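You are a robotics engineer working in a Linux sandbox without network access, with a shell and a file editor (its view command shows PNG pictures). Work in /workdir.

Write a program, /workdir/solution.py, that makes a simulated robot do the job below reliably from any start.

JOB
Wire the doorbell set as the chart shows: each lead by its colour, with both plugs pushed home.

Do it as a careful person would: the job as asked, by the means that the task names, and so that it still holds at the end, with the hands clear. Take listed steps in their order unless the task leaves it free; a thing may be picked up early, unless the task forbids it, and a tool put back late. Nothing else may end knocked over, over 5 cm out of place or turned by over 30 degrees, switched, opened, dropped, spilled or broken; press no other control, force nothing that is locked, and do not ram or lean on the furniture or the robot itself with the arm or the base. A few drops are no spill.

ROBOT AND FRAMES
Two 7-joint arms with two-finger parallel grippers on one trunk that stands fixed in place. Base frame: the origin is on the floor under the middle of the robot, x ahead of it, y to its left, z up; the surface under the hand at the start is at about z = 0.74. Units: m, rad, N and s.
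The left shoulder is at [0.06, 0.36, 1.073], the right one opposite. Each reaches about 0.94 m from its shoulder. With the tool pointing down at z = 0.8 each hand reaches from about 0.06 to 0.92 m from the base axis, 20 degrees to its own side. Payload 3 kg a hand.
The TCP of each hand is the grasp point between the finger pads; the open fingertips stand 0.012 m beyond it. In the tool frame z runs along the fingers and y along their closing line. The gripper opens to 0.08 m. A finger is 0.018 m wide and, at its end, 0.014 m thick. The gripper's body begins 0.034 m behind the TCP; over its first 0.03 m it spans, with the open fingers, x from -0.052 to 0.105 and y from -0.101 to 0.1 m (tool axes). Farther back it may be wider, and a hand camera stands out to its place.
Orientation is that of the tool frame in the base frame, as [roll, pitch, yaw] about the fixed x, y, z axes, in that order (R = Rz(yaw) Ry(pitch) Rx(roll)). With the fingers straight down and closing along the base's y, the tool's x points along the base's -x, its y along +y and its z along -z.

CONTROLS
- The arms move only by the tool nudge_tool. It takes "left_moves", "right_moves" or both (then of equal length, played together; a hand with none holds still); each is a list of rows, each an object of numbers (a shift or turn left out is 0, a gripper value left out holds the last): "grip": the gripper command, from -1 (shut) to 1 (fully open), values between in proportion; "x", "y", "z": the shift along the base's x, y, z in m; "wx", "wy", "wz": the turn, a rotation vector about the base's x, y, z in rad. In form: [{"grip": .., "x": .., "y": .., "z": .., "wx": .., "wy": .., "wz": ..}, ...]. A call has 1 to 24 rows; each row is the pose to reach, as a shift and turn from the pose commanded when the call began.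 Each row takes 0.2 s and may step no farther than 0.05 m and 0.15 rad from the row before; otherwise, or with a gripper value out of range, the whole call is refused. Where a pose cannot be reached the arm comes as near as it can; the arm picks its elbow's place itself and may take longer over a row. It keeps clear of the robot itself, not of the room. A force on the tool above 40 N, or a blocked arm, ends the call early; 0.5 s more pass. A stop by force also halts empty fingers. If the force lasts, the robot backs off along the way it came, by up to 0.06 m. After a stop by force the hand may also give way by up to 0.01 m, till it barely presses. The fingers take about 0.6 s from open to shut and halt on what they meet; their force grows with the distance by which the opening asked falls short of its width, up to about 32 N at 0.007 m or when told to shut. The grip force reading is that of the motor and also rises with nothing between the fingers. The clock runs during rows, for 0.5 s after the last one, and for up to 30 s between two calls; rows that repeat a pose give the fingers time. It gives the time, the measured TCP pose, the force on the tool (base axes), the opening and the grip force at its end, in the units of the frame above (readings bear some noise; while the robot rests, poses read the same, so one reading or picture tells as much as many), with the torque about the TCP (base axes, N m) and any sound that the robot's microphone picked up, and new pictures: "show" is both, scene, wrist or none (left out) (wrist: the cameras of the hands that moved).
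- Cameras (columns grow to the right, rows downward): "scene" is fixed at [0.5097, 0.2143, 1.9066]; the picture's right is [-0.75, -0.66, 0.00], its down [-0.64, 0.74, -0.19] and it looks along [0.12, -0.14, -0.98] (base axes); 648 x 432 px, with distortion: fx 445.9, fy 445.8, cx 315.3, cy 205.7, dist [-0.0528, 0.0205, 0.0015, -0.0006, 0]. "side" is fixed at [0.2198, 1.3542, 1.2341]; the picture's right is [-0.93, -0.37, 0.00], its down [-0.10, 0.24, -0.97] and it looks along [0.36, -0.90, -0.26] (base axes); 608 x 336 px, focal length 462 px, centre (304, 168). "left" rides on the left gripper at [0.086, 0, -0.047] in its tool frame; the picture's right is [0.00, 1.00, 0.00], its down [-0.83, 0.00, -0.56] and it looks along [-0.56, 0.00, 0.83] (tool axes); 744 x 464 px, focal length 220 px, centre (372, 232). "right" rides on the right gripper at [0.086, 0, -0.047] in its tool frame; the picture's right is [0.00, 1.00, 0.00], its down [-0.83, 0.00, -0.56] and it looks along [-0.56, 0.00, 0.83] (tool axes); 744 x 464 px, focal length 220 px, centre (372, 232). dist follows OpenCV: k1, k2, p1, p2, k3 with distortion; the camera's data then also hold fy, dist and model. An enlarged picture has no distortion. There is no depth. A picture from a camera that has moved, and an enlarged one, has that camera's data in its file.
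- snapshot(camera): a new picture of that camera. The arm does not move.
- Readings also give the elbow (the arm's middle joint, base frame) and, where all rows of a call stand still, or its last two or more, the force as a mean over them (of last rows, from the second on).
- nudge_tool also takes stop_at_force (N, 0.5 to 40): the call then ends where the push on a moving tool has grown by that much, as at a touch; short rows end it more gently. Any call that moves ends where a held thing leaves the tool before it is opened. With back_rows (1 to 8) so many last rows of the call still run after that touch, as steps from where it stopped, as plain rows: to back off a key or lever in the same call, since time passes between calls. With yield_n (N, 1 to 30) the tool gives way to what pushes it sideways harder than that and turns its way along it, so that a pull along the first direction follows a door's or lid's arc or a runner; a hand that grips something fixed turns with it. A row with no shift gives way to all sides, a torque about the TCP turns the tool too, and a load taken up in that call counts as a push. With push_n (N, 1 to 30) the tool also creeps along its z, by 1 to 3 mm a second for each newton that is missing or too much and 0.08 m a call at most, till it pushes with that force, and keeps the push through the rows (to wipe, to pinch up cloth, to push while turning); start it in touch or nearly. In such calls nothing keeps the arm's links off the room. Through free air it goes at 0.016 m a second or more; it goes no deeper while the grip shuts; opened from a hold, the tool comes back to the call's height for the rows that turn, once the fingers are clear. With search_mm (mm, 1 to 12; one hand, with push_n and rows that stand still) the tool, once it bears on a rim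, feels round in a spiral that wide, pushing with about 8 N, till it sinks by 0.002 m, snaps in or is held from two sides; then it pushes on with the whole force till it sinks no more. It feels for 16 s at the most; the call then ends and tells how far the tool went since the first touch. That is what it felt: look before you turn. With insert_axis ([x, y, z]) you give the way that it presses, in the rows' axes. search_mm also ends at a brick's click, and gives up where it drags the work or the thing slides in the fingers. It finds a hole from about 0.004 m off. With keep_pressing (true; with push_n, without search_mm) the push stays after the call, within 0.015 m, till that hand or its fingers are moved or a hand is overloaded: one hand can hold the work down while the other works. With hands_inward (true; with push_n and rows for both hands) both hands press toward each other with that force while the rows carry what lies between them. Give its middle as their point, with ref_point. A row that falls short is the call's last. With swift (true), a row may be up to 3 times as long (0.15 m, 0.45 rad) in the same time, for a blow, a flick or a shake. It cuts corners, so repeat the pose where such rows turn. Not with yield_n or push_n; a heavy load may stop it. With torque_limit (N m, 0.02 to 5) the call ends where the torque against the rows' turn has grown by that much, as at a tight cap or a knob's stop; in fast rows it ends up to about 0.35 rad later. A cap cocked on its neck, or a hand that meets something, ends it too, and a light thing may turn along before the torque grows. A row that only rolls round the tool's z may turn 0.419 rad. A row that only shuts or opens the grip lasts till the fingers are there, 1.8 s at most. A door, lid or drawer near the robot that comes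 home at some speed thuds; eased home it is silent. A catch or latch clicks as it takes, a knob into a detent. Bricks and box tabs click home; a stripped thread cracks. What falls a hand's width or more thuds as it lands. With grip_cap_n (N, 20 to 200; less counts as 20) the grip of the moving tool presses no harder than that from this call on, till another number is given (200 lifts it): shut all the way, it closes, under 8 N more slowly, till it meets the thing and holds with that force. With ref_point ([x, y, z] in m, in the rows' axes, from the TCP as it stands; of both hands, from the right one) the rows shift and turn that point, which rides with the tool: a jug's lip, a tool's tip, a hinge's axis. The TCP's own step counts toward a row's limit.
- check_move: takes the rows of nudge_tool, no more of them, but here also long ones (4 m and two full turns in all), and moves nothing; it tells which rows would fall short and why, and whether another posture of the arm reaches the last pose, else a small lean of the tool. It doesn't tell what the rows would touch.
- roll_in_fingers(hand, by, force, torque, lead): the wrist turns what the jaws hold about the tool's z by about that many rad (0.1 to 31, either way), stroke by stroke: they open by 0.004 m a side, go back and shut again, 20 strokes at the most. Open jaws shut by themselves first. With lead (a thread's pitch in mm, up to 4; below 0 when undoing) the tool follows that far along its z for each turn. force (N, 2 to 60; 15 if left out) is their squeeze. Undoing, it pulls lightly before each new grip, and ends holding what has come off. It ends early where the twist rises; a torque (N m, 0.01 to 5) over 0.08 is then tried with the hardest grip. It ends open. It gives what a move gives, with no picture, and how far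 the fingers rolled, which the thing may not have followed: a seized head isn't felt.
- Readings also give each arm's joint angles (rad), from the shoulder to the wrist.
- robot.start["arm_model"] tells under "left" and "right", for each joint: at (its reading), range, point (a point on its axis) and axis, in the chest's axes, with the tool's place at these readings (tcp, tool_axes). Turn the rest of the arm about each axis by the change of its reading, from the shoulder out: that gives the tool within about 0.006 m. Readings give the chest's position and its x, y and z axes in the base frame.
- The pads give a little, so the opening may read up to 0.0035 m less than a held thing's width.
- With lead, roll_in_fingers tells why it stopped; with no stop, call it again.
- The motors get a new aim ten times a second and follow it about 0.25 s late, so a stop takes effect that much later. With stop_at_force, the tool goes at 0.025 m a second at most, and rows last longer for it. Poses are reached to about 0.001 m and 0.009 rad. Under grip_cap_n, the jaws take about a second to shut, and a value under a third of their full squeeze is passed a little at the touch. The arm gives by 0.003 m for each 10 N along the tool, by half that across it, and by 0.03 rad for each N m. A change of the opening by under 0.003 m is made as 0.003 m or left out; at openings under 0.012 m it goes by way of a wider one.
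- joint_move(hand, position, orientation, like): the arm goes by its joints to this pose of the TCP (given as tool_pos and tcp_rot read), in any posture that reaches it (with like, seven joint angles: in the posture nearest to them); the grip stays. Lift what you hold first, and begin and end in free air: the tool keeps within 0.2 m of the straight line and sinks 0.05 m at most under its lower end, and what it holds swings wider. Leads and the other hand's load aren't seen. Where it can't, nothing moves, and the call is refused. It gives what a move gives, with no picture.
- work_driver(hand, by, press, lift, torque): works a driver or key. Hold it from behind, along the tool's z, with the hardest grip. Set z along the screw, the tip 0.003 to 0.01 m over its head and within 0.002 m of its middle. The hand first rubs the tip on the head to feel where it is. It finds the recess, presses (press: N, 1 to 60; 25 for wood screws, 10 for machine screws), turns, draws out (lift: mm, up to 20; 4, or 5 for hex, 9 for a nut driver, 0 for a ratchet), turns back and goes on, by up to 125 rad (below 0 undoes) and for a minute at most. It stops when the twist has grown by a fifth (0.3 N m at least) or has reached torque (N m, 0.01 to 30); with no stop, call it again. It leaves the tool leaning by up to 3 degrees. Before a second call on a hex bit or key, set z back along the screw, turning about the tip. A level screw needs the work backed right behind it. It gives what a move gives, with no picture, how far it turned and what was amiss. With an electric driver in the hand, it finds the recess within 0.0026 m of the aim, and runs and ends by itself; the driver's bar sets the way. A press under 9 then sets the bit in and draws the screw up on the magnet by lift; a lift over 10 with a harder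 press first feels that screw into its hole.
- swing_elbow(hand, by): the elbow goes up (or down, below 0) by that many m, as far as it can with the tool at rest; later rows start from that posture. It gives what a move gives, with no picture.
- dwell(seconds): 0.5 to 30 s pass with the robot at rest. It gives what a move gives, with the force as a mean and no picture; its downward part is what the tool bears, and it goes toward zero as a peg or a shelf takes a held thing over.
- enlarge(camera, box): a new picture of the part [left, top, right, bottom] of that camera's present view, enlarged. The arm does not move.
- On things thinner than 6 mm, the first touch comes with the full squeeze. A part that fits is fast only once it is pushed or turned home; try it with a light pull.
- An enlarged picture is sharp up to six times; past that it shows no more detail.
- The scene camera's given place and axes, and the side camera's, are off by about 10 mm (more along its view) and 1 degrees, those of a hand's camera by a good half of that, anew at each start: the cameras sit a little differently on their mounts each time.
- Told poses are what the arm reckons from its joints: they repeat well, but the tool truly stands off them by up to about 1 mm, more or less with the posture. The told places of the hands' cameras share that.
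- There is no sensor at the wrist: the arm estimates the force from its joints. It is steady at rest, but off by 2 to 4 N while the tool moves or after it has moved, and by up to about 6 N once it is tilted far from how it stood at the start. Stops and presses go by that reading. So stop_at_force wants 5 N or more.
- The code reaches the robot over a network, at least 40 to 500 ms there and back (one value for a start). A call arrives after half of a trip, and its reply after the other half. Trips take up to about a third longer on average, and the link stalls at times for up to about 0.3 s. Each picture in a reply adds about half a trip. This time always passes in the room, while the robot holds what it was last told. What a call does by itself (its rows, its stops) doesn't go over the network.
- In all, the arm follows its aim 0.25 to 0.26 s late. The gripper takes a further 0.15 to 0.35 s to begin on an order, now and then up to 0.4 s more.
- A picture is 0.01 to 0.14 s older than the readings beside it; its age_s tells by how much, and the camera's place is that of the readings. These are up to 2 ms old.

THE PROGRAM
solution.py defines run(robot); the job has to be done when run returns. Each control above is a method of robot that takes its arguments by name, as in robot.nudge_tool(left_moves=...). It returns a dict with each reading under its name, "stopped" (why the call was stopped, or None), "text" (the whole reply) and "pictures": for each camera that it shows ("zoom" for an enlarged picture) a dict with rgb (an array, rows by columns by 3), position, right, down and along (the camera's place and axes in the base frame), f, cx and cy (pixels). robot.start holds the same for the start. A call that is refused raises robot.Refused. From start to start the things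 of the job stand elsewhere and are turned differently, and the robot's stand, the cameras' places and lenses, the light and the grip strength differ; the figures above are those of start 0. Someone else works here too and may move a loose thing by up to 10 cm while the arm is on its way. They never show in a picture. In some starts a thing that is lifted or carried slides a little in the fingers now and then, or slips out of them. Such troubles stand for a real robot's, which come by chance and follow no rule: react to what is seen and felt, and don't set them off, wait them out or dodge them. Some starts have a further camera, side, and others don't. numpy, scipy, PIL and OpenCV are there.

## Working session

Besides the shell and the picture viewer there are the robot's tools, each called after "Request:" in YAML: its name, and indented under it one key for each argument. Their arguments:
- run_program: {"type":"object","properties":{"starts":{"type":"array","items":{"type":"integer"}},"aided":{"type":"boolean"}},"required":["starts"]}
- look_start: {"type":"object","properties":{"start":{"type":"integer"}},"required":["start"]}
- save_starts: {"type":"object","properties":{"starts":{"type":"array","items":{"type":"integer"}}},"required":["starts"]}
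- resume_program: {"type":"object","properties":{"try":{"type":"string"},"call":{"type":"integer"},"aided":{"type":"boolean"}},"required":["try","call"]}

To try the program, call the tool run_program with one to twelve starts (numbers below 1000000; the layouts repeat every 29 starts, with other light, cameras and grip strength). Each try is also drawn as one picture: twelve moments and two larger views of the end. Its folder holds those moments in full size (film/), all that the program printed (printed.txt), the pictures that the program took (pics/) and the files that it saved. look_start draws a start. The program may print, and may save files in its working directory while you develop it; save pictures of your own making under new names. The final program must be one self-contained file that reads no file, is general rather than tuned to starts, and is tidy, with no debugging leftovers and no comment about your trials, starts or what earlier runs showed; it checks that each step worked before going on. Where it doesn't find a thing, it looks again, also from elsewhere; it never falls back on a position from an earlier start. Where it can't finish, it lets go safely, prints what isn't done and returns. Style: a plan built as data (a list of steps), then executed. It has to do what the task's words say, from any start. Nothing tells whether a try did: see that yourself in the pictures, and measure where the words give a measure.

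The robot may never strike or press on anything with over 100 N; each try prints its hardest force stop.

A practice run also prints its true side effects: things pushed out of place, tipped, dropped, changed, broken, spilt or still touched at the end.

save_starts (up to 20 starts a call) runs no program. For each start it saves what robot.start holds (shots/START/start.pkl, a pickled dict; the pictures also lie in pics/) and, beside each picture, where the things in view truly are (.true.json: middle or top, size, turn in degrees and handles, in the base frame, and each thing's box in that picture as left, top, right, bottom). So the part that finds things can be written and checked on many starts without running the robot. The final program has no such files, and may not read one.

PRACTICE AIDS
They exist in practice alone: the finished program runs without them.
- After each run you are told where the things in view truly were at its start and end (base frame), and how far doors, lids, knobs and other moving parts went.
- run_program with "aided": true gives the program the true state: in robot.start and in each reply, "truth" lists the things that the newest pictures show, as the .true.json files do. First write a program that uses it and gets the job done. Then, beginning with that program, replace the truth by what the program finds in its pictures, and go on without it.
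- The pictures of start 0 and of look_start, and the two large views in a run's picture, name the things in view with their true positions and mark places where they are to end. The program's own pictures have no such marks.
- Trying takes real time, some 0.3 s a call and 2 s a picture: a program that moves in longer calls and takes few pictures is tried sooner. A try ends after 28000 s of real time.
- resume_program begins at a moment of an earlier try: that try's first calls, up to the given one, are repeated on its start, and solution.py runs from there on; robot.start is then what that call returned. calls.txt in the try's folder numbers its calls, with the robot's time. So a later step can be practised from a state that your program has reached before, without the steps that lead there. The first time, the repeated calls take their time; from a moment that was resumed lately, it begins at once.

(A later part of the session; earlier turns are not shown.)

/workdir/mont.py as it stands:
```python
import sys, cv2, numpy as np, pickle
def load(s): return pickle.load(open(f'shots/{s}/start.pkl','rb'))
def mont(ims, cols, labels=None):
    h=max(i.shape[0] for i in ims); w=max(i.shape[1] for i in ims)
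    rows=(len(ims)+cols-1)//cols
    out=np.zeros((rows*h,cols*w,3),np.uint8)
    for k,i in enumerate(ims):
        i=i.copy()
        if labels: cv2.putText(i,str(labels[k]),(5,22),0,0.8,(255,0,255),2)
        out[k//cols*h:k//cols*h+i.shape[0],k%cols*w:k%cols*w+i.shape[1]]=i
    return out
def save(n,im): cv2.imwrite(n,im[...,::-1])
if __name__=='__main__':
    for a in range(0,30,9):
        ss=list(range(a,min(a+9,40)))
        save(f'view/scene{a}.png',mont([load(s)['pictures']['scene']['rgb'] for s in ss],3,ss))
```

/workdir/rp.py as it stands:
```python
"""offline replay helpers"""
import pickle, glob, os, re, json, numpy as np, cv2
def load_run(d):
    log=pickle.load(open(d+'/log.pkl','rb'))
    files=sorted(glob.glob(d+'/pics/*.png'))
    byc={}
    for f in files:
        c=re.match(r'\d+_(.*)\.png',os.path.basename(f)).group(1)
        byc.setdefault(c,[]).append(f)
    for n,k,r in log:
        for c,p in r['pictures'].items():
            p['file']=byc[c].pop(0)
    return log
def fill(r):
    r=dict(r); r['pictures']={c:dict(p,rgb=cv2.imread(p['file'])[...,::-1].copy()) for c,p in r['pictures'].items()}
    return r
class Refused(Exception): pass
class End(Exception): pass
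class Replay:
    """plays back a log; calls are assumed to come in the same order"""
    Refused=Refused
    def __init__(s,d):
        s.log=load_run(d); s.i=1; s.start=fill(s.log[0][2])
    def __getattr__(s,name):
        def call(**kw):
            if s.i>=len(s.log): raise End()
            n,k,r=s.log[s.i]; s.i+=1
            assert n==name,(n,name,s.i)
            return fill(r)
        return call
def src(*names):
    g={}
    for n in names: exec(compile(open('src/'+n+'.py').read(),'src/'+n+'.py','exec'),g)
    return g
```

```bash
cd /workdir && cat src/f_grasp.py
```

```text
# ---------------------------------------------------------------- planning grasps

#        the width held, the opening beforehand, the least and most gap of a good hold, the tips' height
WAYS = {"sides": (0.015, 0.030, 0.0115, 0.0165, 0.0043),
        "ends": (0.030, 0.045, 0.0100, 0.0400, 0.0100),
        "cable": (0.006, 0.028, 0.0012, 0.0045, 0.0003)}
FOLDED_LEAD = block(np.linspace(-FOLDED_LENGTH, 0.025, 16), (-0.025, 0.025), 0)


class Grasp:
    """A way to hold a lying thing: `place` and `turn` are those of the fingertips in the thing's frame."""

    def __init__(self, hand, way, place, turn, tilt, cost=0.0):
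        self.hand, self.way, self.place, self.turn, self.tilt, self.cost = hand, way, place, turn, tilt, cost
        self.width, self.opening, self.least_gap, self.most_gap, self.tip_height = WAYS[way]

    def pose_at(self, thing):
        """The hand's pose when it holds the thing in this way."""
        pose = np.array([0, 0, 0, thing[3] + self.turn, self.tilt + thing[4] * np.cos(self.turn)])
        lowest = 0.012 * np.cos(self.tilt) + (0.004 if self.way == "ends" else 0.009) * abs(np.sin(self.tilt))
        corner = np.sign(self.tilt) * 0.012 * max(abs(self.tilt) - 0.25, 0)
        pose[:3] = placed(thing, (*self.place, self.tip_height + lowest - PLUG_HALF_WIDTH))
        pose[:2] -= (axes_of(pose) @ (-corner, 0, -0.008))[:2]
        return pose

    def footprints(self, thing):
        """Points under the open fingertips and on their way as they close."""
        across = np.linspace(self.width / 2 + 0.005, self.opening / 2 + 0.014, 5)
        return placed(self.pose_at(thing), block((-0.009, -0.003, 0.003, 0.009), np.append(across, -across), -0.012))


def plug_grasps(hand):
    """The grasps that serve to lay a plug elsewhere."""
    for turn, tilt, along in itertools.product((0, np.pi), (0.2, 0.0, -0.2, 0.35), (0, -0.008, 0.008)):
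        yield Grasp(hand, "sides", (along, 0), turn, tilt, abs(tilt - 0.1) + 40 * abs(along))
    for side, skew, tilt in itertools.product((-1, 1), (0, -0.2, 0.2, -0.4, 0.4), (0.0, 0.15, 0.3, 0.45)):
        yield Grasp(hand, "ends", (0, 0), side * np.pi / 2 + skew, tilt, 1 + 2 * tilt + 4 * abs(skew))


def cable_grasps(hand, thing, handle, cost):
    """The grasps that take a thing by its cable, at a handle."""
    place = (handle - thing)[:2] @ axes_of(thing)[:2, :2]
    for turn, tilt in itertools.product((0, np.pi), (0.0, 0.2, 0.35)):
        yield Grasp(hand, "cable", place, handle[3] + turn - thing[3], tilt, cost + 3 * tilt)


def crowding(points, plugs, room):
    """How deep the points come into the room around the plugs, in m."""
    depth = 0.0
    for plug in plugs:
        local = np.abs((points - plug[:3]) @ axes_of(plug))
        depth += max(0.0, room - np.linalg.norm(np.maximum(local - (0.022, 0.0075, 0.0075), 0), axis=1).min())
    return depth


def cheapest(options):
    return min(options, key=lambda option: option[0], default=(np.inf, None, None, None))


class Planner:
    """Chooses grasps and places for one lead.

    `plugs` are all plugs that the hand must keep off, and `misses` are the grasps that were tried
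    in vain, each with the hand's pose.
    """

    def __init__(self, rig, bench, layout, colour, plugs, misses):
        self.rig, self.bench, self.layout, self.colour, self.plugs, self.misses = rig, bench, layout, colour, plugs, misses
        self.room = layout.distance_from([other for other in COLOURS if other != colour])
        self.room_from_all = layout.distance_from(COLOURS)

    def reaches(self, grasp, thing, height=0.0):
        return self.rig.within_reach(grasp.hand, moved(grasp.pose_at(thing), z=height)) is not None

    def hindrance(self, grasp, thing):
        """The cost of having the hand at the thing; infinite where it cannot be there."""
        if not self.reaches(grasp, thing):
            return np.inf
        points = placed(grasp.pose_at(thing), hand_points(grasp.opening))
        room = self.bench.clearance(points)
        if room < 0.005:
            return np.inf
        prints = grasp.footprints(thing)
        cost = 100 * max(0.0, 0.012 - room) + 2500 * crowding(np.vstack([points, prints]), self.plugs, 0.003)
        if grasp.way == "cable":
            return cost + 40 * np.mean(self.room_from_all(prints) < 0.001) + 10 * np.mean(self.room(prints) < 0.005)
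        covered = self.room(placed(thing, block(np.linspace(-0.015, 0.025, 9), 0, 0))).min() < 0.005
        return cost + 3 * np.mean(self.room(prints) < 0.002) + 5 * covered

    def effort(self, grasp, thing):
        pose = grasp.pose_at(thing)
        again = sum(1 + 2 * (missed.hand == grasp.hand and abs(wrapped(tried[3] - pose[3])) < 0.5)
                    for missed, tried in self.misses if missed.way == grasp.way and np.linalg.norm((tried - pose)[:2]) < 0.03)
        return grasp.cost + again + self.hindrance(grasp, thing)

    def winding(self, grasp, thing, goal):
        """The cost of the wrist's turn between two places."""
        start, end = (self.rig.within_reach(grasp.hand, grasp.pose_at(place)) for place in (thing, goal))
        return np.inf if start is None or end is None else 4.0 * (abs(end[3] - start[3]) > 3.3)

    # ---- the whole lead

    def berths(self, wanted):
        """Places for the folded lead near the wanted one, each with its cost."""
        for x, y, yaw in block((-0.02, 0, 0.02), (-0.03, 0, 0.03), (-0.15, 0, 0.15)):
            berth = moved(wanted, x, y, yaw=yaw)
            yield self.berth_cost(berth) + 20 * np.hypot(x, y) + 2 * abs(yaw), berth

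    def halfway_berths(self, hand):
        """Places for the folded lead from which the other hand can take it on, each with its cost."""
        grasp = Grasp(next(other for other in SIDES if other != hand), "cable", (0, 0), 0, 0)
        for x, y, yaw in block(self.bench.face_x - np.arange(0.14, 0.27, 0.03), np.arange(-0.2, 0.21, 0.05), np.arange(-6, 7) * 0.3):
            fold = self.layout.pose((x, y), yaw)
            if all(self.reaches(grasp, moved(fold, x=0.03, y=-0.03 * SIDES[grasp.hand], yaw=-yaw), z) for z in (0, 0.3)):
                berth = np.append(placed(fold, (FOLDED_LENGTH, 0, 0)), fold[3:])
                yield 6 + self.berth_cost(berth), berth

    def berth_cost(self, berth):
        points = placed(berth, FOLDED_LEAD)
        if not (self.bench.on_table(berth, 0.06) and self.bench.on_table(points[:2].mean(0), 0.015)
                and self.bench.clearance(points) > 0.02):
            return np.inf
        nearness = np.maximum(1 - self.room(points) / 0.035, 0)
        return 4 * nearness.mean() + 2 * nearness[:4].max() + 2 * nearness[-6:].max()

    def haul(self, ends, wanted):
        """How to lift the lead near its middle and lay it in the wanted berth, or halfway there.

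        Returns the cost, the grasp, the handle, and the handle's goal with the berth.
        """
        handles = []
        for handle, ways in self.layout.handles(self.colour, ends):
            depth = np.minimum(ways, LEAD_LENGTH - ways)[np.isfinite(ways)]
            handles.append((40 * (LEAD_LENGTH / 2 - (depth.min() if len(depth) else 0)), handle))
        middle = self.layout.points(self.colour).mean(0)
        options = []
        for hand in SIDES:
            grasps = sorted(((self.effort(grasp, handle), grasp, handle) for cost, handle in handles
                             for grasp in cable_grasps(hand, handle, handle, cost)), key=lambda entry: entry[0])
            fold = self.layout.pose(placed(wanted, (-FOLDED_LENGTH, 0, 0)), 0)
            direct = all(self.reaches(Grasp(hand, "cable", (0, 0), 0, 0), moved(place, yaw=-place[3])) for place in (wanted, fold))
            berths = sorted(self.berths(wanted) if direct else self.halfway_berths(hand), key=lambda entry: entry[0])
            for effort, grasp, handle in grasps[:12]:
                side = np.sign((middle - handle[:3]) @ axes_of(handle)[:, 1])
                for cost, berth in berths:
                    if effort + cost >= cheapest(options)[0]:
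                        break
                    goal = np.append(placed(berth, (-FOLDED_LENGTH, 0, 0)), (berth[3] - side * np.pi / 2, 0))
                    if self.reaches(grasp, np.append(berth[:3], goal[3:]), 0.3):
                        options.append((effort + cost + self.hindrance(grasp, goal) + self.winding(grasp, handle, goal) / 4,
                                        grasp, handle, (goal, berth)))
        return cheapest(options)

    # ---- one plug

    def tug(self, plug):
        """How to pull the lead away from the boxes by a plug. Returns the cost, the grasp, the plug and its goal."""
        grasps = sorted(((self.effort(grasp, plug), grasp) for hand in SIDES for grasp in plug_grasps(hand)),
                        key=lambda entry: entry[0])
        spots = [self.layout.pose((self.bench.face_x - 0.21, plug[1] + y), plug[3]) for y in (0, -0.04, 0.04)]
        return cheapest((effort + self.hindrance(grasp, spot), grasp, plug, spot) for effort, grasp in grasps[:8] for spot in spots)

    def spots(self, plug, socket, anchor):
        """Places to lay the plug, each with a cost: free, well before the boxes, and reached by pulling the lead."""
        bench, trail = self.bench, placed(plug, (-0.12, 0, 0))
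        for x, y, turn in block(bench.face_x - np.arange(0.11, 0.22, 0.02), bench.middle_y + np.arange(-0.45, 0.46, 0.025),
                                np.linspace(-1.2, 1.2, 7)):
            spot = self.layout.pose((x, y), plug[3] + turn)
            rear, pull, shift = placed(spot, (-0.04, 0, 0)), spot[:2] - trail[:2], np.linalg.norm((spot - plug)[:2])
            if bench.on_table(rear, 0.04) and (anchor is None or np.linalg.norm(rear - anchor[:3]) < 0.36):
                around = placed(spot, block((-0.04, -0.02, 0, 0.02), (-0.018, 0, 0.018), 0))
                yield (200 * np.maximum(0.02 - self.room(around), 0).mean() + 100 * crowding(around, self.plugs, 0.035)
                       + 2 * shift + 30 * max(0.0, 0.035 - shift) + 2 * abs(y - bench.sockets[socket, 1])
                       + 15 * max(0.0, 0.13 - np.linalg.norm(pull)) + abs(wrapped(spot[3] - np.arctan2(pull[1], pull[0])))
                       + 0.4 * abs(turn)), spot

    def bring(self, plug, socket, anchor, seen):
        """How to get a plug to its socket; `anchor` is the lead's seated plug, if any.

        Returns the cost, the grasp, the plug, and the spot to lay it on first, if it needs one.
        """
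        seat = self.bench.seat(socket)
        fitting = [Grasp(hand, "sides", (along, 0), 0, 0.33 if self.bench.has_top(socket) else 0.25, 100 * abs(along + 0.005))
                   for hand in SIDES for along in (-0.005, -0.009)]
        fitting = [grasp for grasp in fitting if self.reaches(grasp, seat)]
        best = cheapest((self.effort(grasp, plug) + self.winding(grasp, plug, seat)
                         + abs(plug[1] - self.rig.shoulder[grasp.hand][1]), grasp, plug, None) for grasp in fitting if seen)
        if best[0] < 4:
            return best
        grasps = [grasp for hand in SIDES for grasp in plug_grasps(hand) if seen]
        for handle, ways in self.layout.handles(self.colour, [plug] if anchor is None else [plug, anchor]):
            if ways[0] < min(0.2, 1.001 * ways[-1]):
                grasps += [grasp for hand in SIDES for grasp in cable_grasps(hand, plug, handle, 1.5 + 15 * ways[0])]
        shifts = sorted(((self.effort(grasp, plug), grasp) for grasp in grasps), key=lambda entry: entry[0])
        for cost, spot in sorted(self.spots(plug, socket, anchor), key=lambda entry: entry[0]):
            if not shifts or 2 + cost + shifts[0][0] >= best[0]:
                break
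            for swing, weight in ((0, 3), (-0.5, 1), (0.5, 1)):
                swung = moved(spot, x=0.005, yaw=swing)
                cost += weight * min(1.5, *(self.hindrance(grasp, swung) + self.winding(grasp, swung, seat) for grasp in fitting[::2]))
            for effort, grasp in shifts[:60]:
                if 2 + cost + effort >= best[0]:
                    break
                slack = 0.36 - np.linalg.norm(grasp.place)
                if anchor is None or np.linalg.norm((grasp.pose_at(spot) - anchor)[:2]) < slack + 0.04:
                    total = 2 + cost + effort + self.hindrance(grasp, spot) + self.winding(grasp, plug, spot)
                    best = cheapest([best, (total, grasp, plug, spot)])
        return best
```

```bash
cd /workdir && cat src/g_job.py src/dev_rec.py src/x_try.py
```

```text
# ---------------------------------------------------------------- handling the leads

class Job:
    """What is known of the leads, and the things that the hands do with them."""

    def __init__(self, rig, bench):
        self.rig, self.bench = rig, bench
        self.seated = {}
        self.loose = {}
        self.layout = None
        self.surveyed = None
        self.misses = []
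        self.attempt = None

    # ---- looking

    def survey(self):
        """Look at the whole table with both hands and note the loose plugs, unless nothing has been done since."""
        rig, bench = self.rig, self.bench
        if self.surveyed is rig.reply:
            return
        stations = [{hand: np.array([bench.face_x - 0.082, bench.middle_y + side * y, bench.table_z + 0.2, 0, -0.3])
                     for hand, side in SIDES.items()} for y in (0.2, 0.5)]
        for hand, side in SIDES.items():
            if side * (rig.pose(hand)[1] - bench.middle_y) < 0.19:
                rig.move({hand: [stations[0][hand]]})
        views = rig.look_from(stations[0], opening=OPENING)
        for hand in SIDES:
            if not rig.is_at(hand, stations[0][hand], 4):
                rig.unwind(hand, moved(stations[1][hand], x=-0.15, z=0.12))
                raise Failure(f"the {hand} arm had to be unwound")
        views += rig.look_from(stations[1])
        if self.layout is None:
            bench.measure_table(views)
        self.layout = Layout(bench, [bench.paint(view) for view in views])
        self.loose = {colour: self.loose_in(views, colour) for colour in COLOURS}
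        self.surveyed = rig.reply

    def loose_in(self, views, colour, area=None):
        seats = self.seats(colour)
        if len(seats) == 2:
            return []
        plugs = [plug for plug in lying_plugs(self.bench, views, colour, area)
                 if all(np.linalg.norm((plug - seat)[:2]) > 0.015 for seat in seats)]
        return plugs[:2 - len(seats)]

    def seats(self, colour):
        return [self.bench.seat(socket) for socket, held in self.seated.items() if held == colour]

    def planner(self, colour, plug=None):
        plugs = [*itertools.chain(*self.loose.values()), *map(self.bench.seat, self.seated)]
        return Planner(self.rig, self.bench, self.layout, colour, [other for other in plugs if other is not plug], self.misses)

    def glance(self, grasp, colour, plug):
        """Look at the plug from high above it and a little to one side; returns the view and the plug as it shows."""
        aside = axes_of(plug)[:, 1]
        aside = 0.06 * aside * np.sign(aside @ (self.rig.shoulder[grasp.hand] - plug[:3]))
        self.hover(grasp, moved(plug, *aside), 0.12, min(grasp.tilt, 0))
        view = self.bench.paint(self.rig.close_up(grasp.hand, plug[:3], 2.5))
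        near = self.loose_in([view], colour, plug[:2] + [[-0.045], [0.045]])
        if not near:
            raise Failure(f"the {colour} plug does not show where it was")
        return view, min(near, key=lambda seen: np.linalg.norm((seen - plug)[:2]))

    def measure(self, grasp, colour, plug, view):
        """Come down over the plug and measure it from there and from the first view."""
        self.hover(grasp, plug, 0.05, 0.25 if grasp.tilt >= 0 else 0.1)
        views = [view, self.bench.paint(self.rig.close_up(grasp.hand, plug[:3], 2.5))]
        plug = measure_plug(views, colour, plug, np.array([0.01, 0.01, 0.006, 0.5, 0.2]))
        dev('close', plug, [round(float(likeness([view], colour, plug)[0]), 2) for view in views])
        if min(likeness([view], colour, plug)[0] for view in views) < 0.4:
            raise Failure(f"the {colour} plug was not seen clearly")
        flat = self.layout.pose(plug, plug[3])
        if plug[2] < flat[2] + 0.002 and abs(plug[4]) < 0.11:
            plug = measure_plug(views, colour, flat, np.array([0.01, 0.01, 1e-5, 0.5, 1e-4]))
        return plug

    # ---- grasping

    def reachable(self, hand, pose):
        pose = self.rig.within_reach(hand, pose)
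        if pose is None:
            raise Failure(f"the {hand} hand cannot reach there")
        return pose

    def stand_aside(self, hand):
        bench, side = self.bench, SIDES[hand]
        pose = np.array([bench.face_x - 0.3, side * min(0.55, 0.6 + side * bench.middle_y), bench.table_z + 0.31, 0, 0])
        if not self.rig.is_at(hand, pose, 10):
            self.rig.move({hand: [pose]})

    def hover(self, grasp, thing, height, pitch):
        """Bring the other hand out of the way, and the hand over its grasp."""
        self.stand_aside(next(other for other in SIDES if other != grasp.hand))
        pose = self.reachable(grasp.hand, grasp.pose_at(thing))
        path = self.bench.above_boxes([moved(pose, z=height, pitch=pitch - pose[4])])
        if self.rig.move({grasp.hand: path}, opening=grasp.opening):
            raise Failure(f"the {grasp.hand} hand was stopped on its way")

    def take_hold(self, grasp, thing):
        rig, hand = self.rig, grasp.hand
        pose = self.reachable(hand, grasp.pose_at(thing))
        rig.go(hand, moved(pose, z=0.024))
        stopped = rig.move({hand: [moved(pose, z=0.005 if grasp.way == "cable" else 0)]}, step=0.005, stop_at_force=9)
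        if grasp.way == "cable" and not stopped:
            rig.move({hand: [pose]}, step=0.0013, stop_at_force=5)
        short = rig.pose(hand)[2] - pose[2]
        if short > 0.004:
            raise Failure(f"the fingers met something on their way down {short:.4f}")
        if short > 0.0015:
            grasp.tip_height += short
        rig.nudge(**{hand + "_moves": [{"grip": -1}]})
        dev('shut', bool(stopped), round(short, 4), rig.gap(hand), rig.reply[hand + '_gripper_force'], rig.reply[hand + '_wrist_force'])
        self.check_hold(grasp)

    def pick_up(self, grasp, colour, plug):
        """Look closely at a plug and take hold of it, or of the cable behind it."""
        self.attempt = grasp, grasp.pose_at(plug)
        if grasp.way == "cable":
            self.hover(grasp, plug, 0.12, grasp.tilt)
        else:
            planner = self.planner(colour, plug)
            view, plug = self.glance(grasp, colour, plug)
            if np.isinf(planner.hindrance(grasp, plug)):
                raise Failure(f"the {colour} plug lies otherwise than it seemed")
            plug = self.measure(grasp, colour, plug, view)
        self.take_hold(grasp, plug)

    def check_hold(self, grasp):
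        if not grasp.least_gap < self.rig.gap(grasp.hand) < grasp.most_gap:
            raise Failure(f"the lead is not squarely between the fingers {self.rig.gap(grasp.hand)}")

    def carry(self, grasp, path, step=0.018):
        stopped = self.rig.move({grasp.hand: path}, step=step)
        dev('carried', stopped, self.rig.gap(grasp.hand), self.rig.reply[grasp.hand + '_wrist_force'], self.rig.sounds)
        self.check_hold(grasp)
        if stopped:
            raise Failure(f"the lead is caught ({stopped})")

    def lift_over(self, grasp, goal, height):
        """Lift the plug, take it round clear of the boxes, and bring it to a height above its goal."""
        bench, start, end = self.bench, self.rig.pose(grasp.hand), self.reachable(grasp.hand, grasp.pose_at(goal))
        level = bench.table_z + min(0.14, 0.07 + 0.5 * np.linalg.norm((end - start)[:2]))
        path = bench.above_boxes([moved(start, z=level - start[2]), moved(end, z=min(level, bench.table_z + 0.1) - end[2])])
        self.carry(grasp, [*path, moved(end, z=height)])

    def set_down(self, grasp, goal):
        end = self.reachable(grasp.hand, grasp.pose_at(goal))
        self.rig.move({grasp.hand: [moved(end, z=0.003 if grasp.way == "cable" else 0.0005)]}, step=0.004, stop_at_force=6)
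        self.let_go(grasp.hand)

    def let_go(self, hand):
        """Open the fingers and rise straight up."""
        rig = self.rig
        if rig.reply[hand + "_gripper_force"] > 5:
            rig.open_to(hand, max(0.024, rig.gap(hand) + 0.015))
        pose, level = rig.pose(hand), self.bench.table_z + 0.14
        if pose[2] < level - 0.01:
            rig.move({hand: [moved(pose, z=level - pose[2])]}, step=0.02)

    def give_up_hold(self, hand):
        """Put down whatever the hand has lifted, well before the boxes, and let go."""
        rig, bench = self.rig, self.bench
        pose = rig.pose(hand)
        if rig.reply[hand + "_gripper_force"] > 5 and rig.gap(hand) > 0.001 and pose[2] > bench.table_z + 0.034:
            pose[0] = min(pose[0], bench.face_x - 0.14)
            rig.move({hand: [pose, moved(pose, z=bench.table_z + 0.022 - pose[2])]}, step=0.005, stop_at_force=10)
        self.let_go(hand)

    def persist(self, done, act, tries):
        """Survey the table and act until the survey shows that it is done; a failed act is cleared up after."""
        self.misses.clear()
        for _ in range(tries):
            self.attempt = None
            try:
                self.survey()
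                if done():
                    return True
                act()
            except Failure as failure:
                dev('FAIL', failure)
                self.misses += [self.attempt] if self.attempt else []
                self.surveyed = None
                for hand in SIDES:
                    self.give_up_hold(hand)
        self.survey()
        return done()

    # ---- laying a lead out

    def lies_in(self, colour, berth):
        plugs = self.loose[colour]
        if len(plugs) == 2: dev('lies', colour, [(np.append((plug[:3] - berth[:3]) @ axes_of(berth), wrapped(plug[3] - berth[3]))[[0, 1, 3]]) for plug in plugs])
        return (len(plugs) == 2 and np.linalg.norm((plugs[0] - plugs[1])[:2]) > 0.03
                and all(np.linalg.norm((plug - berth)[:2]) < 0.085 and abs(wrapped(plug[3] - berth[3])) < 0.7 for plug in plugs))

    def tug(self, colour):
        """Pull a lead away from the boxes by a plug."""
        cost, grasp, plug, spot = cheapest(self.planner(colour, plug).tug(plug) for plug in self.loose[colour])
        if np.isinf(cost):
            raise Failure(f"no hand can get at the {colour} lead")
        dev(f'# tug {colour} t={self.rig.reply["time_s"]:.0f}', plug[[0,1,3]], f'{cost:.1f}', grasp.hand, grasp.way, grasp.tilt, spot[[0,1,3]])
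        self.pick_up(grasp, colour, plug)
        self.lift_over(grasp, spot, 0.018)
        self.set_down(grasp, spot)

    def haul(self, colour, wanted):
        """Lift the lead by its middle until it hangs free, and lay it down plugs first."""
        bench, layout = self.bench, self.layout
        cost, grasp, handle, goals = self.planner(colour).haul(self.loose[colour] or [layout.thickest(colour)], wanted)
        if np.isinf(cost):
            return self.tug(colour)
        goal, berth = goals
        dev(f'# haul {colour} t={self.rig.reply["time_s"]:.0f}', handle[[0,1,3]], f'{cost:.1f}', grasp.hand, grasp.tilt, berth[[0,1,3]])
        self.attempt = grasp, grasp.pose_at(handle)
        self.hover(grasp, handle, 0.12, grasp.tilt)
        self.take_hold(grasp, handle)
        start, end = self.rig.pose(grasp.hand), self.reachable(grasp.hand, grasp.pose_at(goal))
        above = np.append(start[:2] + 1.2 * (layout.points(colour).mean(0) - handle[:3])[:2], start[2:])
        above[0] = np.clip(above[0], bench.table[0, 0] + 0.08, bench.face_x - 0.06)
        landing, height = np.append(berth[:2], end[2:]), FOLDED_LENGTH + 0.1
        self.carry(grasp, [moved(start, z=0.09), moved(above, z=0.7 * height), moved(above, z=height), moved(landing, z=height)], 0.025)
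        self.carry(grasp, [moved(landing, z=FOLDED_LENGTH + 0.015), moved(end, z=0.015)])
        self.set_down(grasp, goal)

    def lay_out(self, colour, berth):
        """Lay a lead folded in a berth, which is the pose of the middle between its plugs."""
        return self.persist(lambda: self.lies_in(colour, berth), lambda: self.haul(colour, berth), 5)

    # ---- plugging a lead in

    def push_home(self, grasp, socket):
        """Push the held plug into the socket until it snaps in, feeling for the hole if need be."""
        rig, hand = self.rig, grasp.hand
        home = self.reachable(hand, grasp.pose_at(self.bench.seat(socket)))
        rig.sounds.clear()
        rig.move({hand: [moved(home, x=-0.025)]}, step=0.005, stop_at_force=12)
        rig.close_up(hand, self.bench.seat(socket)[:3] - (0.025, 0, 0), 4)
        stopped = rig.move({hand: [moved(home, x=0.011)]}, step=0.003, stop_at_force=24)
        dev('push', bool(stopped), rig.sounds, ((rig.pose(hand) - home) * 1e3).round(1), rig.reply[hand + '_wrist_force'])
        if not any("snap" in sound for sound in rig.sounds):
            rig.nudge(**{hand + "_moves": [{}] * 10}, push_n=20, search_mm=5, insert_axis=[1, 0, 0])
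            dev('search', rig.sounds, (rig.pose(hand) - home) * 1e3, rig.reply[hand + '_wrist_force'], rig.reply['stopped'])
        if not any("snap" in sound for sound in rig.sounds):
            raise Failure("the plug did not snap in")
        rig.sounds.clear()

    def ends(self, colour, sockets):
        """The lead's loose ends by the socket that each is to go to, so that the lead gets no kink."""
        bench, plugs = self.bench, list(self.loose[colour])
        free = [socket for socket in sorted(sockets) if socket not in self.seated]
        known = plugs + self.seats(colour)
        while len(plugs) < len(free):
            plugs.append(self.layout.far_end(colour, known[-1] if known else self.layout.thickest(colour)))
            known.append(plugs[-1])
        heading = sum(axes_of(plug)[:, 0] for plug in plugs)
        left = np.cross((0, 0, 1), heading) if np.linalg.norm(heading) > 1 else np.array([0, 1, 0])
        return dict(zip(free, sorted(plugs, key=lambda plug: plug[:3] @ left)))

    def advance(self, colour, sockets):
        """Take one loose plug of the lead to its socket, or to a better place to take it from."""
        anchor, options = next(iter(self.seats(colour)), None), []
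        for socket, plug in self.ends(colour, sockets).items():
            seen = any(plug is other for other in self.loose[colour])
            cost, grasp, _, spot = self.planner(colour, plug).bring(plug, socket, anchor, seen)
            options.append((cost + 10 * abs(self.bench.sockets[socket, 1] - plug[1]), grasp, spot, plug, socket))
        cost, grasp, spot, plug, socket = cheapest(options)
        if np.isinf(cost):
            raise Failure(f"no hand can get at the {colour} plug")
        dev(f'# {colour} {socket} t={self.rig.reply["time_s"]:.0f}', plug[[0,1,3]], f'{cost:.1f}', grasp.hand, grasp.way, np.round(grasp.place, 3), round(grasp.turn, 1), grasp.tilt, None if spot is None else spot[[0,1,3]])
        self.pick_up(grasp, colour, plug)
        if spot is None:
            self.lift_over(grasp, moved(self.bench.seat(socket), x=-0.03), 0.02)
            self.push_home(grasp, socket)
            self.seated[socket] = colour
            self.let_go(grasp.hand)
        else:
            self.lift_over(grasp, spot, 0.018)
            self.set_down(grasp, spot)

    def wire(self, colour, sockets):
        """Put both plugs of a lead into its sockets."""
        return self.persist(lambda: len(self.seats(colour)) == 2, lambda: self.advance(colour, sockets), 12)


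def make_plan(bench, wiring):
    """The steps of the job, each a method of Job and its arguments.

    No finished lead may come to lie over a loose one. So the leads that have to wait go to the ends
    of the table first, and each lead is laid out beside the finished ones just before its turn.
    """
    def berth(x, y, yaw):
        return np.array([bench.face_x + x, y, bench.table_z + PLUG_HALF_WIDTH, yaw, 0])

    last, *others = sorted(wiring, key=lambda colour: sum(wiring[colour]))
    plan = [("lay_out", colour, berth(x, bench.middle_y + 0.40, -np.pi / 2)) for colour, x in zip(others[1:], (-0.21, -0.09))]
    plan += [("lay_out", last, berth(-0.13, bench.sockets[min(wiring[last]), 1], 1.05))]
    for colour in others:
        plan += [("lay_out", colour, berth(-0.13, bench.sockets[max(wiring[colour]), 1], -1.05)),
                 ("wire", colour, wiring[colour])]
    return plan + [("wire", last, wiring[last])]



class _Rec:
    def __init__(s, robot):
        import pickle
        s._r = robot; s.start = robot.start; s.Refused = robot.Refused; s.log = [('start', {}, s._strip(robot.start))]
    @staticmethod
    def _strip(rep):
        rep = dict(rep)
        rep['pictures'] = {c: {k: v for k, v in p.items() if k != 'rgb'} for c, p in rep.get('pictures', {}).items()}
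        return rep
    def __getattr__(s, name):
        def call(**kw):
            rep = getattr(s._r, name)(**kw)
            s.log.append((name, kw, s._strip(rep)))
            return rep
        return call
    def save(s):
        import pickle
        pickle.dump(s.log, open('log.pkl', 'wb'))
_LOG=[]
def dev(*a):
    _LOG.append(f'[{len(_REC.log)-1}] '+' '.join(str(x) for x in a))

def run(robot):
    import pickle, traceback
    global _REC
    np.set_printoptions(precision=3, suppress=True, linewidth=200)
    _REC=rec=_Rec(robot)
    try:
        rig=Rig(rec)
        S,views=find_sockets(rig)
        pickle.dump((S,rig.fix),open('cal.pkl','wb'))
        job=Job(rig,Bench(S))
        wiring={'blue':(5,1),'green':(4,7),'red':(3,0),'white':(2,6)}
        for name,*args in make_plan(job.bench,wiring):
            try:
                if not getattr(job,name)(*args): dev('GAVE UP',name,args[0])
            except Failure as f: dev('GAVE UP',f)
        print(len(job.seated),'seated')
    except Exception:
        dev(traceback.format_exc())
    finally:
        rec.save(); open('dev.txt','w').write('\n'.join(_LOG)+'\n')
```

```bash
cd /workdir && cat t24.py sv.py ld.py res.py && ls runs | tr '\n' ' ' && ls view
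```

```text
from mont import *
ims=[]
for s in range(29):
    st=load(s); p=st['pictures']['scene']
    res=0.0022
    xs,ys=np.meshgrid(np.arange(0.96,0.36,-res),np.arange(0.62,-0.58,-res),indexing='ij')
    P=np.stack([xs,ys,0*xs+0.745],-1)-p['position']
    R=np.column_stack([p['right'],p['down'],p['along']]); L=P@R
    uv=(L[...,:2]/L[...,2:]*p['f']+[p['cx'],p['cy']]).astype('f4')
    ims.append(cv2.remap(p['rgb'],uv,None,cv2.INTER_CUBIC))
save('view/a.png',mont(ims[:15],3,range(15))); save('view/b.png',mont(ims[15:],3,range(15,29)))
"""sv.py run[:from:to] ... : top-down composites of the surveys between calls"""
from ld import *
from mont import *
import sys
G=src('a_head','b_robot','c_sockets','d_bench','e_plugs'); globals().update(G)
def views_at(d,calls):
    log=load_run(d); r=Replay(d); rig=Rig(r); S,rig.fix=pickle.load(open(d+'/cal.pkl','rb')); out={}
    for i,(n,k,rep) in enumerate(log):
        if n not in('enlarge','snapshot','check_move'): rig.reply=rep
        if i in calls and rep['pictures']:
            out[i]=[rig.view(k['camera'] if c=='zoom' else c,p) for c,p in fill(rep)['pictures'].items() if c in('left','right','zoom')]
    return rig,S,out
def surveys(d):
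    log=load_run(d); c=[i for i,(n,k,r) in enumerate(log) if i>6 and len(r['pictures'])==2 and abs(r['left_tcp_rot'][1])>0.25 and abs(r['left_tool_pos'][2]-0.94)<0.01]
    return [(a,b) for a,b in zip(c,c[1:]) if b==a+1 and log[b][2]['left_tool_pos'][1]>log[a][2]['left_tool_pos'][1]+0.1]
def top(vs,S,res=0.0018):
    X=S[:,0].mean();Y=S[:,1].mean()
    P=grid(np.arange(X+0.1,X-0.35,-res),np.arange(Y+0.72,Y-0.72,-res),0.745)
    a=np.array([v.sample(v.rgb,P) for v in vs]); dist=np.array([np.abs(P[...,1]-v.origin[1]) for v in vs])
    return np.take_along_axis(a,np.argmin(dist,0)[None,...,None],0)[0].astype('u1')
if __name__=='__main__':
    ims=[];labs=[]
    for arg in sys.argv[1:]:
        d,*r=arg.split(':'); d='runs/'+d.replace('_','_start'); lo,hi=(map(int,r) if r else (0,9999))
        sv=[p for p in surveys(d) if lo<=p[1]<=hi]
        rig,S,out=views_at(d,[c for p in sv for c in p])
        for a,b in sv: ims.append(top(out[a]+out[b],S)); labs.append(f'{d.split("start")[1]}:{b}')
    save('view/a.png',mont(ims,2,labs))
from rp import *
def views_of(d,G):
    r=Replay(d); rig=G['Rig'](r)
    S,rig.fix=pickle.load(open(d+'/cal.pkl','rb'))
    out=[]; hand=None
    for i,(n,k,rep) in enumerate(r.log[1:],1):
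        if n!='enlarge': rig.reply=rep
        if not rep['pictures']: continue
        f=fill(rep)
        for c,p in f['pictures'].items():
            if c in('left','right','zoom'):
                v=rig.view(k['camera'] if c=='zoom' else c,p); v.kind=c; v.call=i; v.file=p['file']; out.append(v)
    truth={}
    for n,k,rep in r.log:
        for t in rep.get('truth',[]) or []:
            if 'plug' in t['name']:
                L=truth.setdefault(t['name'].split()[0],[])
                if all(np.linalg.norm(np.array(t['centre'])-c)>0.005 for c in L): L.append(np.array(t['centre']))
    return rig,S,out,truth
"""res.py prefix : truth summary is only in the tool reply; this prints dev failures"""
import sys,glob,re
for d in sorted(glob.glob(f'runs/{sys.argv[1]}_*'),key=lambda s:int(s.split('start')[1])):
    L=open(d+'/dev.txt').read().splitlines()
    print(d,sum('# ' in l for l in L),'tries')
    for l in L:
        if re.search('FAIL|GAVE|Trace|Error|search|pop',l): print('   ',l[:170])
003_start1 004_start1 005_start1 006_start1 007_start0 007_start15 007_start16 007_start20 007_start23 007_start3 007_start4 007_start8 008_start0 008_start11 008_start16 008_start20 008_start23 008_start3 008_start4 008_start8 009_start16 009_start4 010_start0 010_start1 010_start11 010_start16 010_start2 010_start20 010_start23 010_start27 010_start3 010_start4 010_start5 010_start8 011_start0 011_start1 011_start11 011_start17 011_start20 011_start23 011_start27 011_start3 011_start4 011_start5 011_start7 011_start8 a.png
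b.png
o0.png
o15.png
r.png
scene0.png
scene18.png
scene27.png
scene9.png
```

```bash
cd /workdir && python t24.py
```

```text
(no output)
```

View /workdir/view/a.png

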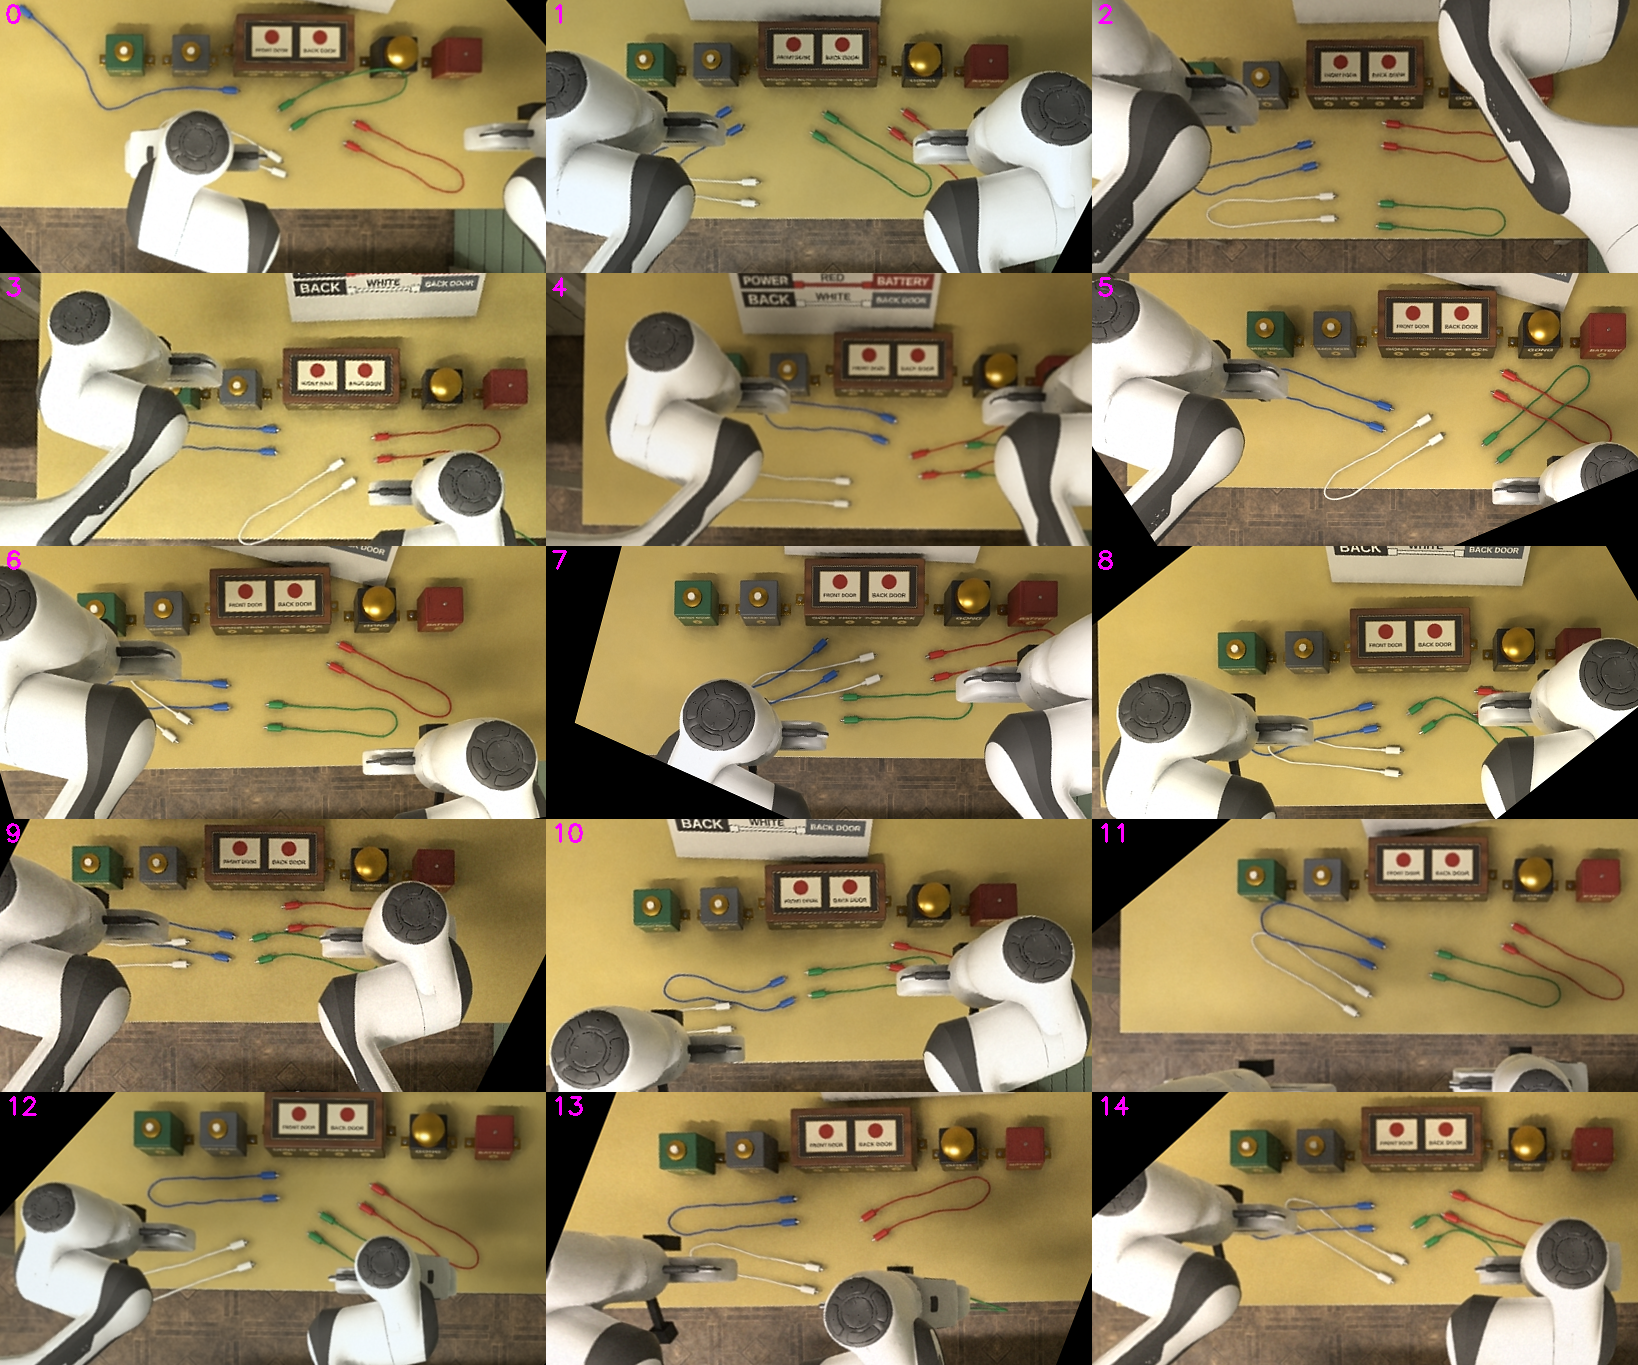

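View /workdir/view/b.png

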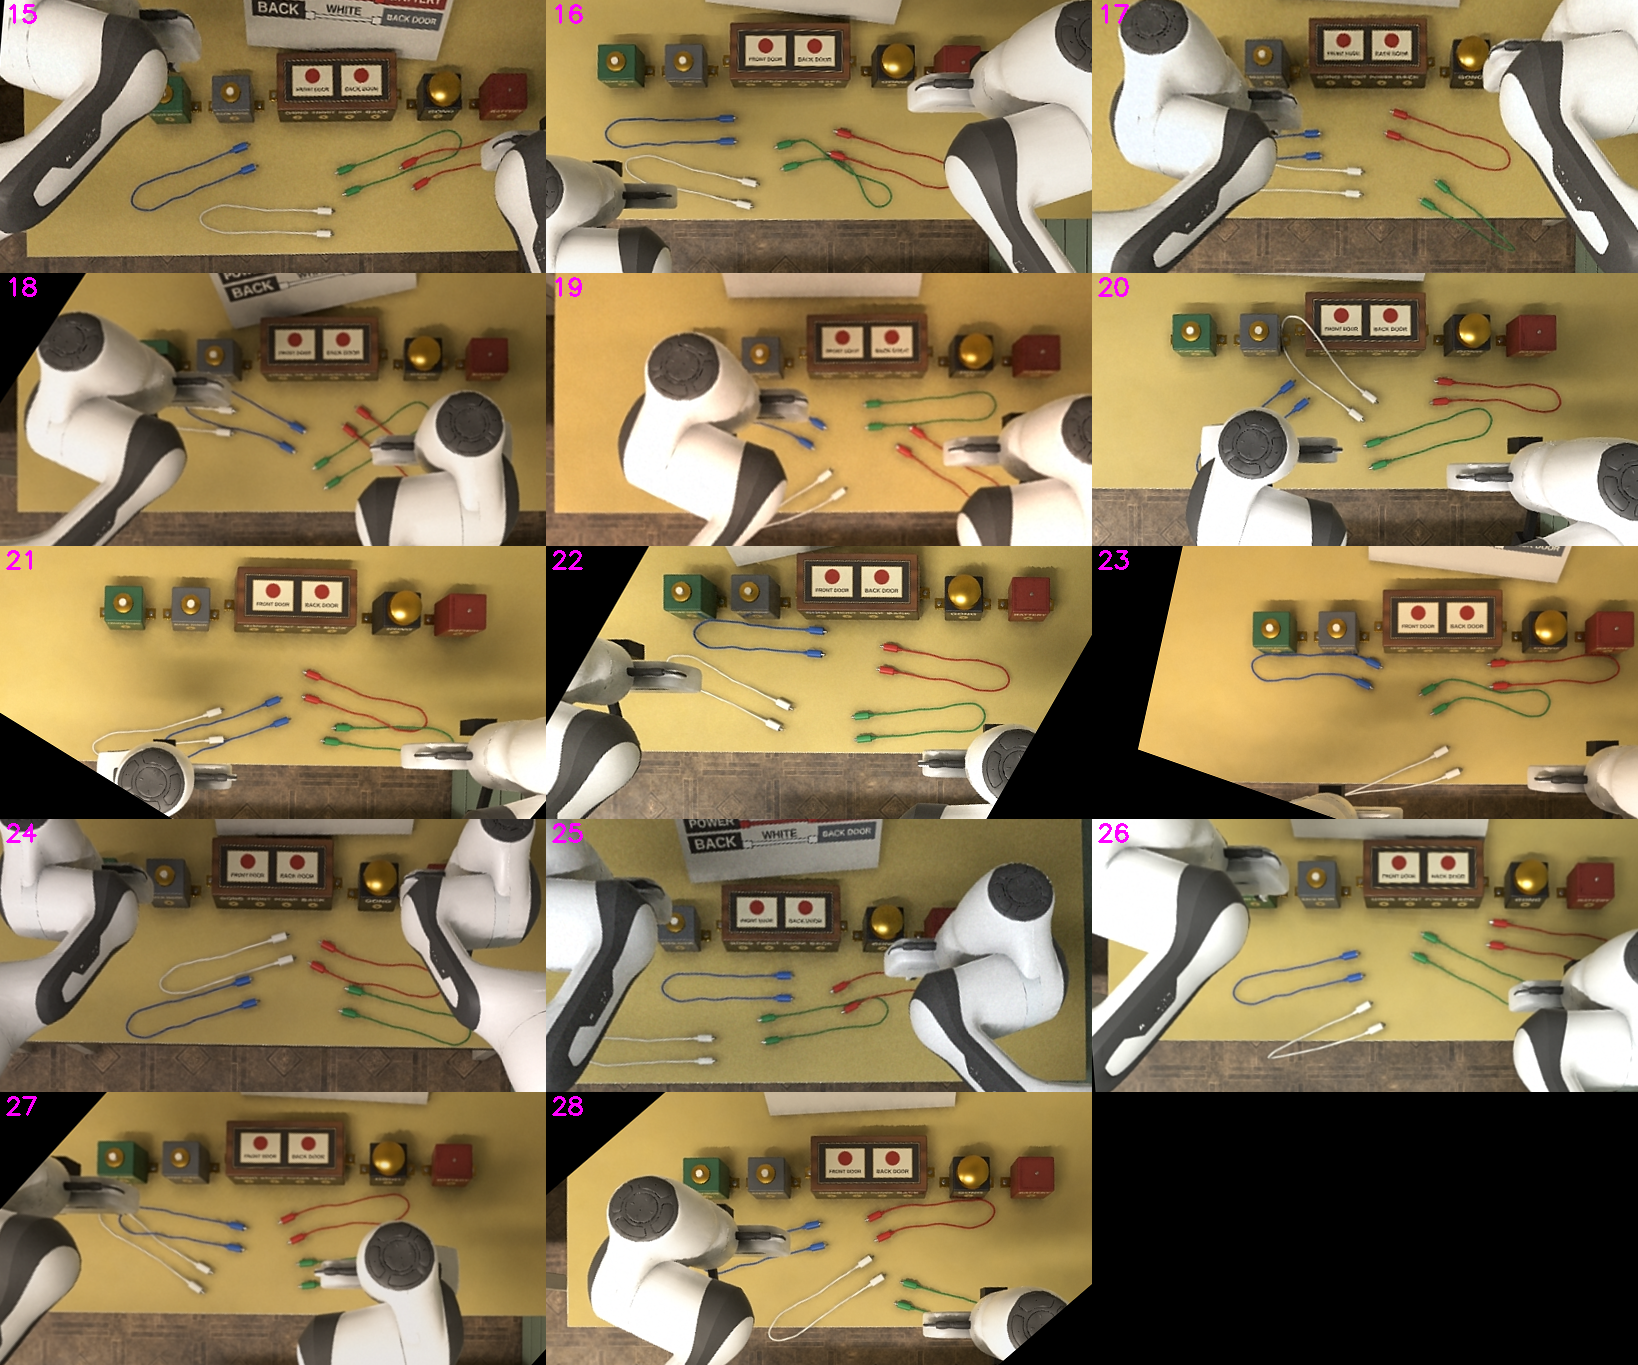

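```bash
cd /workdir && python sv.py 011_5 && grep -E '#|FAIL' runs/011_start5/dev.txt | cut -c1-160
```

```text
[8] # haul white t=25 [0.502 0.109 2.551] 1.0 left 0.0 [ 0.568  0.27  -1.571]
[23] # haul green t=73 [ 0.728 -0.47   2.949] 9.3 right 0.35 [0.566 0.164 1.5  ]
[39] # haul green t=124 [ 0.558 -0.109 -2.81 ] 2.7 left 0.0 [ 0.708  0.27  -1.571]
[56] # haul red t=179 [ 0.503 -0.336 -2.957] 3.2 right 0.0 [ 0.648 -0.49   1.05 ]
[62] FAIL the fingers met something on their way down 0.0043
[66] # haul red t=214 [ 0.502 -0.269  3.105] 3.7 right 0.0 [ 0.648 -0.49   1.05 ]
[84] # haul red t=266 [ 0.555 -0.714  1.381] 2.6 right 0.0 [ 0.668 -0.49   1.2  ]
[101] # haul red t=315 [ 0.838 -0.655  2.621] 3.7 right 0.35 [ 0.648 -0.49   1.05 ]
[105] FAIL the right hand did not arrive
[108] # haul red t=338 [ 0.715 -0.237 -2.93 ] 1.8 right 0.0 [ 0.648 -0.46   1.05 ]
[124] # haul blue t=387 [ 0.728  0.25  -3.1  ] 1.5 left 0.35 [ 0.648 -0.046 -1.05 ]
[139] # blue 5 t=429 [ 0.699 -0.027 -0.82 ] 0.5 right sides [-0.005  0.   ] 0 0.25 None
[156] # blue 1 t=472 [ 0.59  -0.069 -0.984] 3.1 right sides [-0.005  0.   ] 0 0.33 None
[173] # haul white t=515 [0.536 0.528 0.813] 0.3 left 0.0 [ 0.648  0.09  -1.05 ]
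[188] # white 6 t=559 [ 0.695  0.128 -1.001] 1.0 left sides [-0.005  0.   ] 0 0.33 None
[204] # white 2 t=596 [ 0.63   0.073 -0.634] 3.3 right sides [-0.005  0.   ] 0 0.25 None
[222] # haul green t=642 [0.727 0.533 2.662] 1.2 left 0.0 [ 0.648  0.229 -1.05 ]
[237] # green 7 t=684 [ 0.691  0.291 -0.99 ] 0.7 left sides [-0.005  0.   ] 0 0.33 None
[253] # green 4 t=722 [ 0.66   0.215 -0.616] 6.4 left sides [0 0] 0 0.2 [ 0.648  0.12  -0.616]
[267] # green 4 t=754 [ 0.647  0.121 -0.666] 7.4 left cable [-0.049 -0.002] 3.2 0.0 [ 0.668 -0.03  -0.666]
[282] # green 4 t=802 [ 0.667 -0.029 -0.709] 1.1 right sides [-0.005  0.   ] 0 0.25 None
[299] # red 0 t=842 [ 0.674 -0.533  1.221] 0.6 right sides [-0.005  0.   ] 0 0.33 None
[315] # red 3 t=881 [ 0.629 -0.45   0.792] 7.9 right cable [-0.048  0.002] 0.0 0.0 [ 0.608 -0.38   1.192]
[327] # red 3 t=912 [ 0.606 -0.379  1.209] 7.2 right sides [-0.005  0.   ] 0 0.25 None
```

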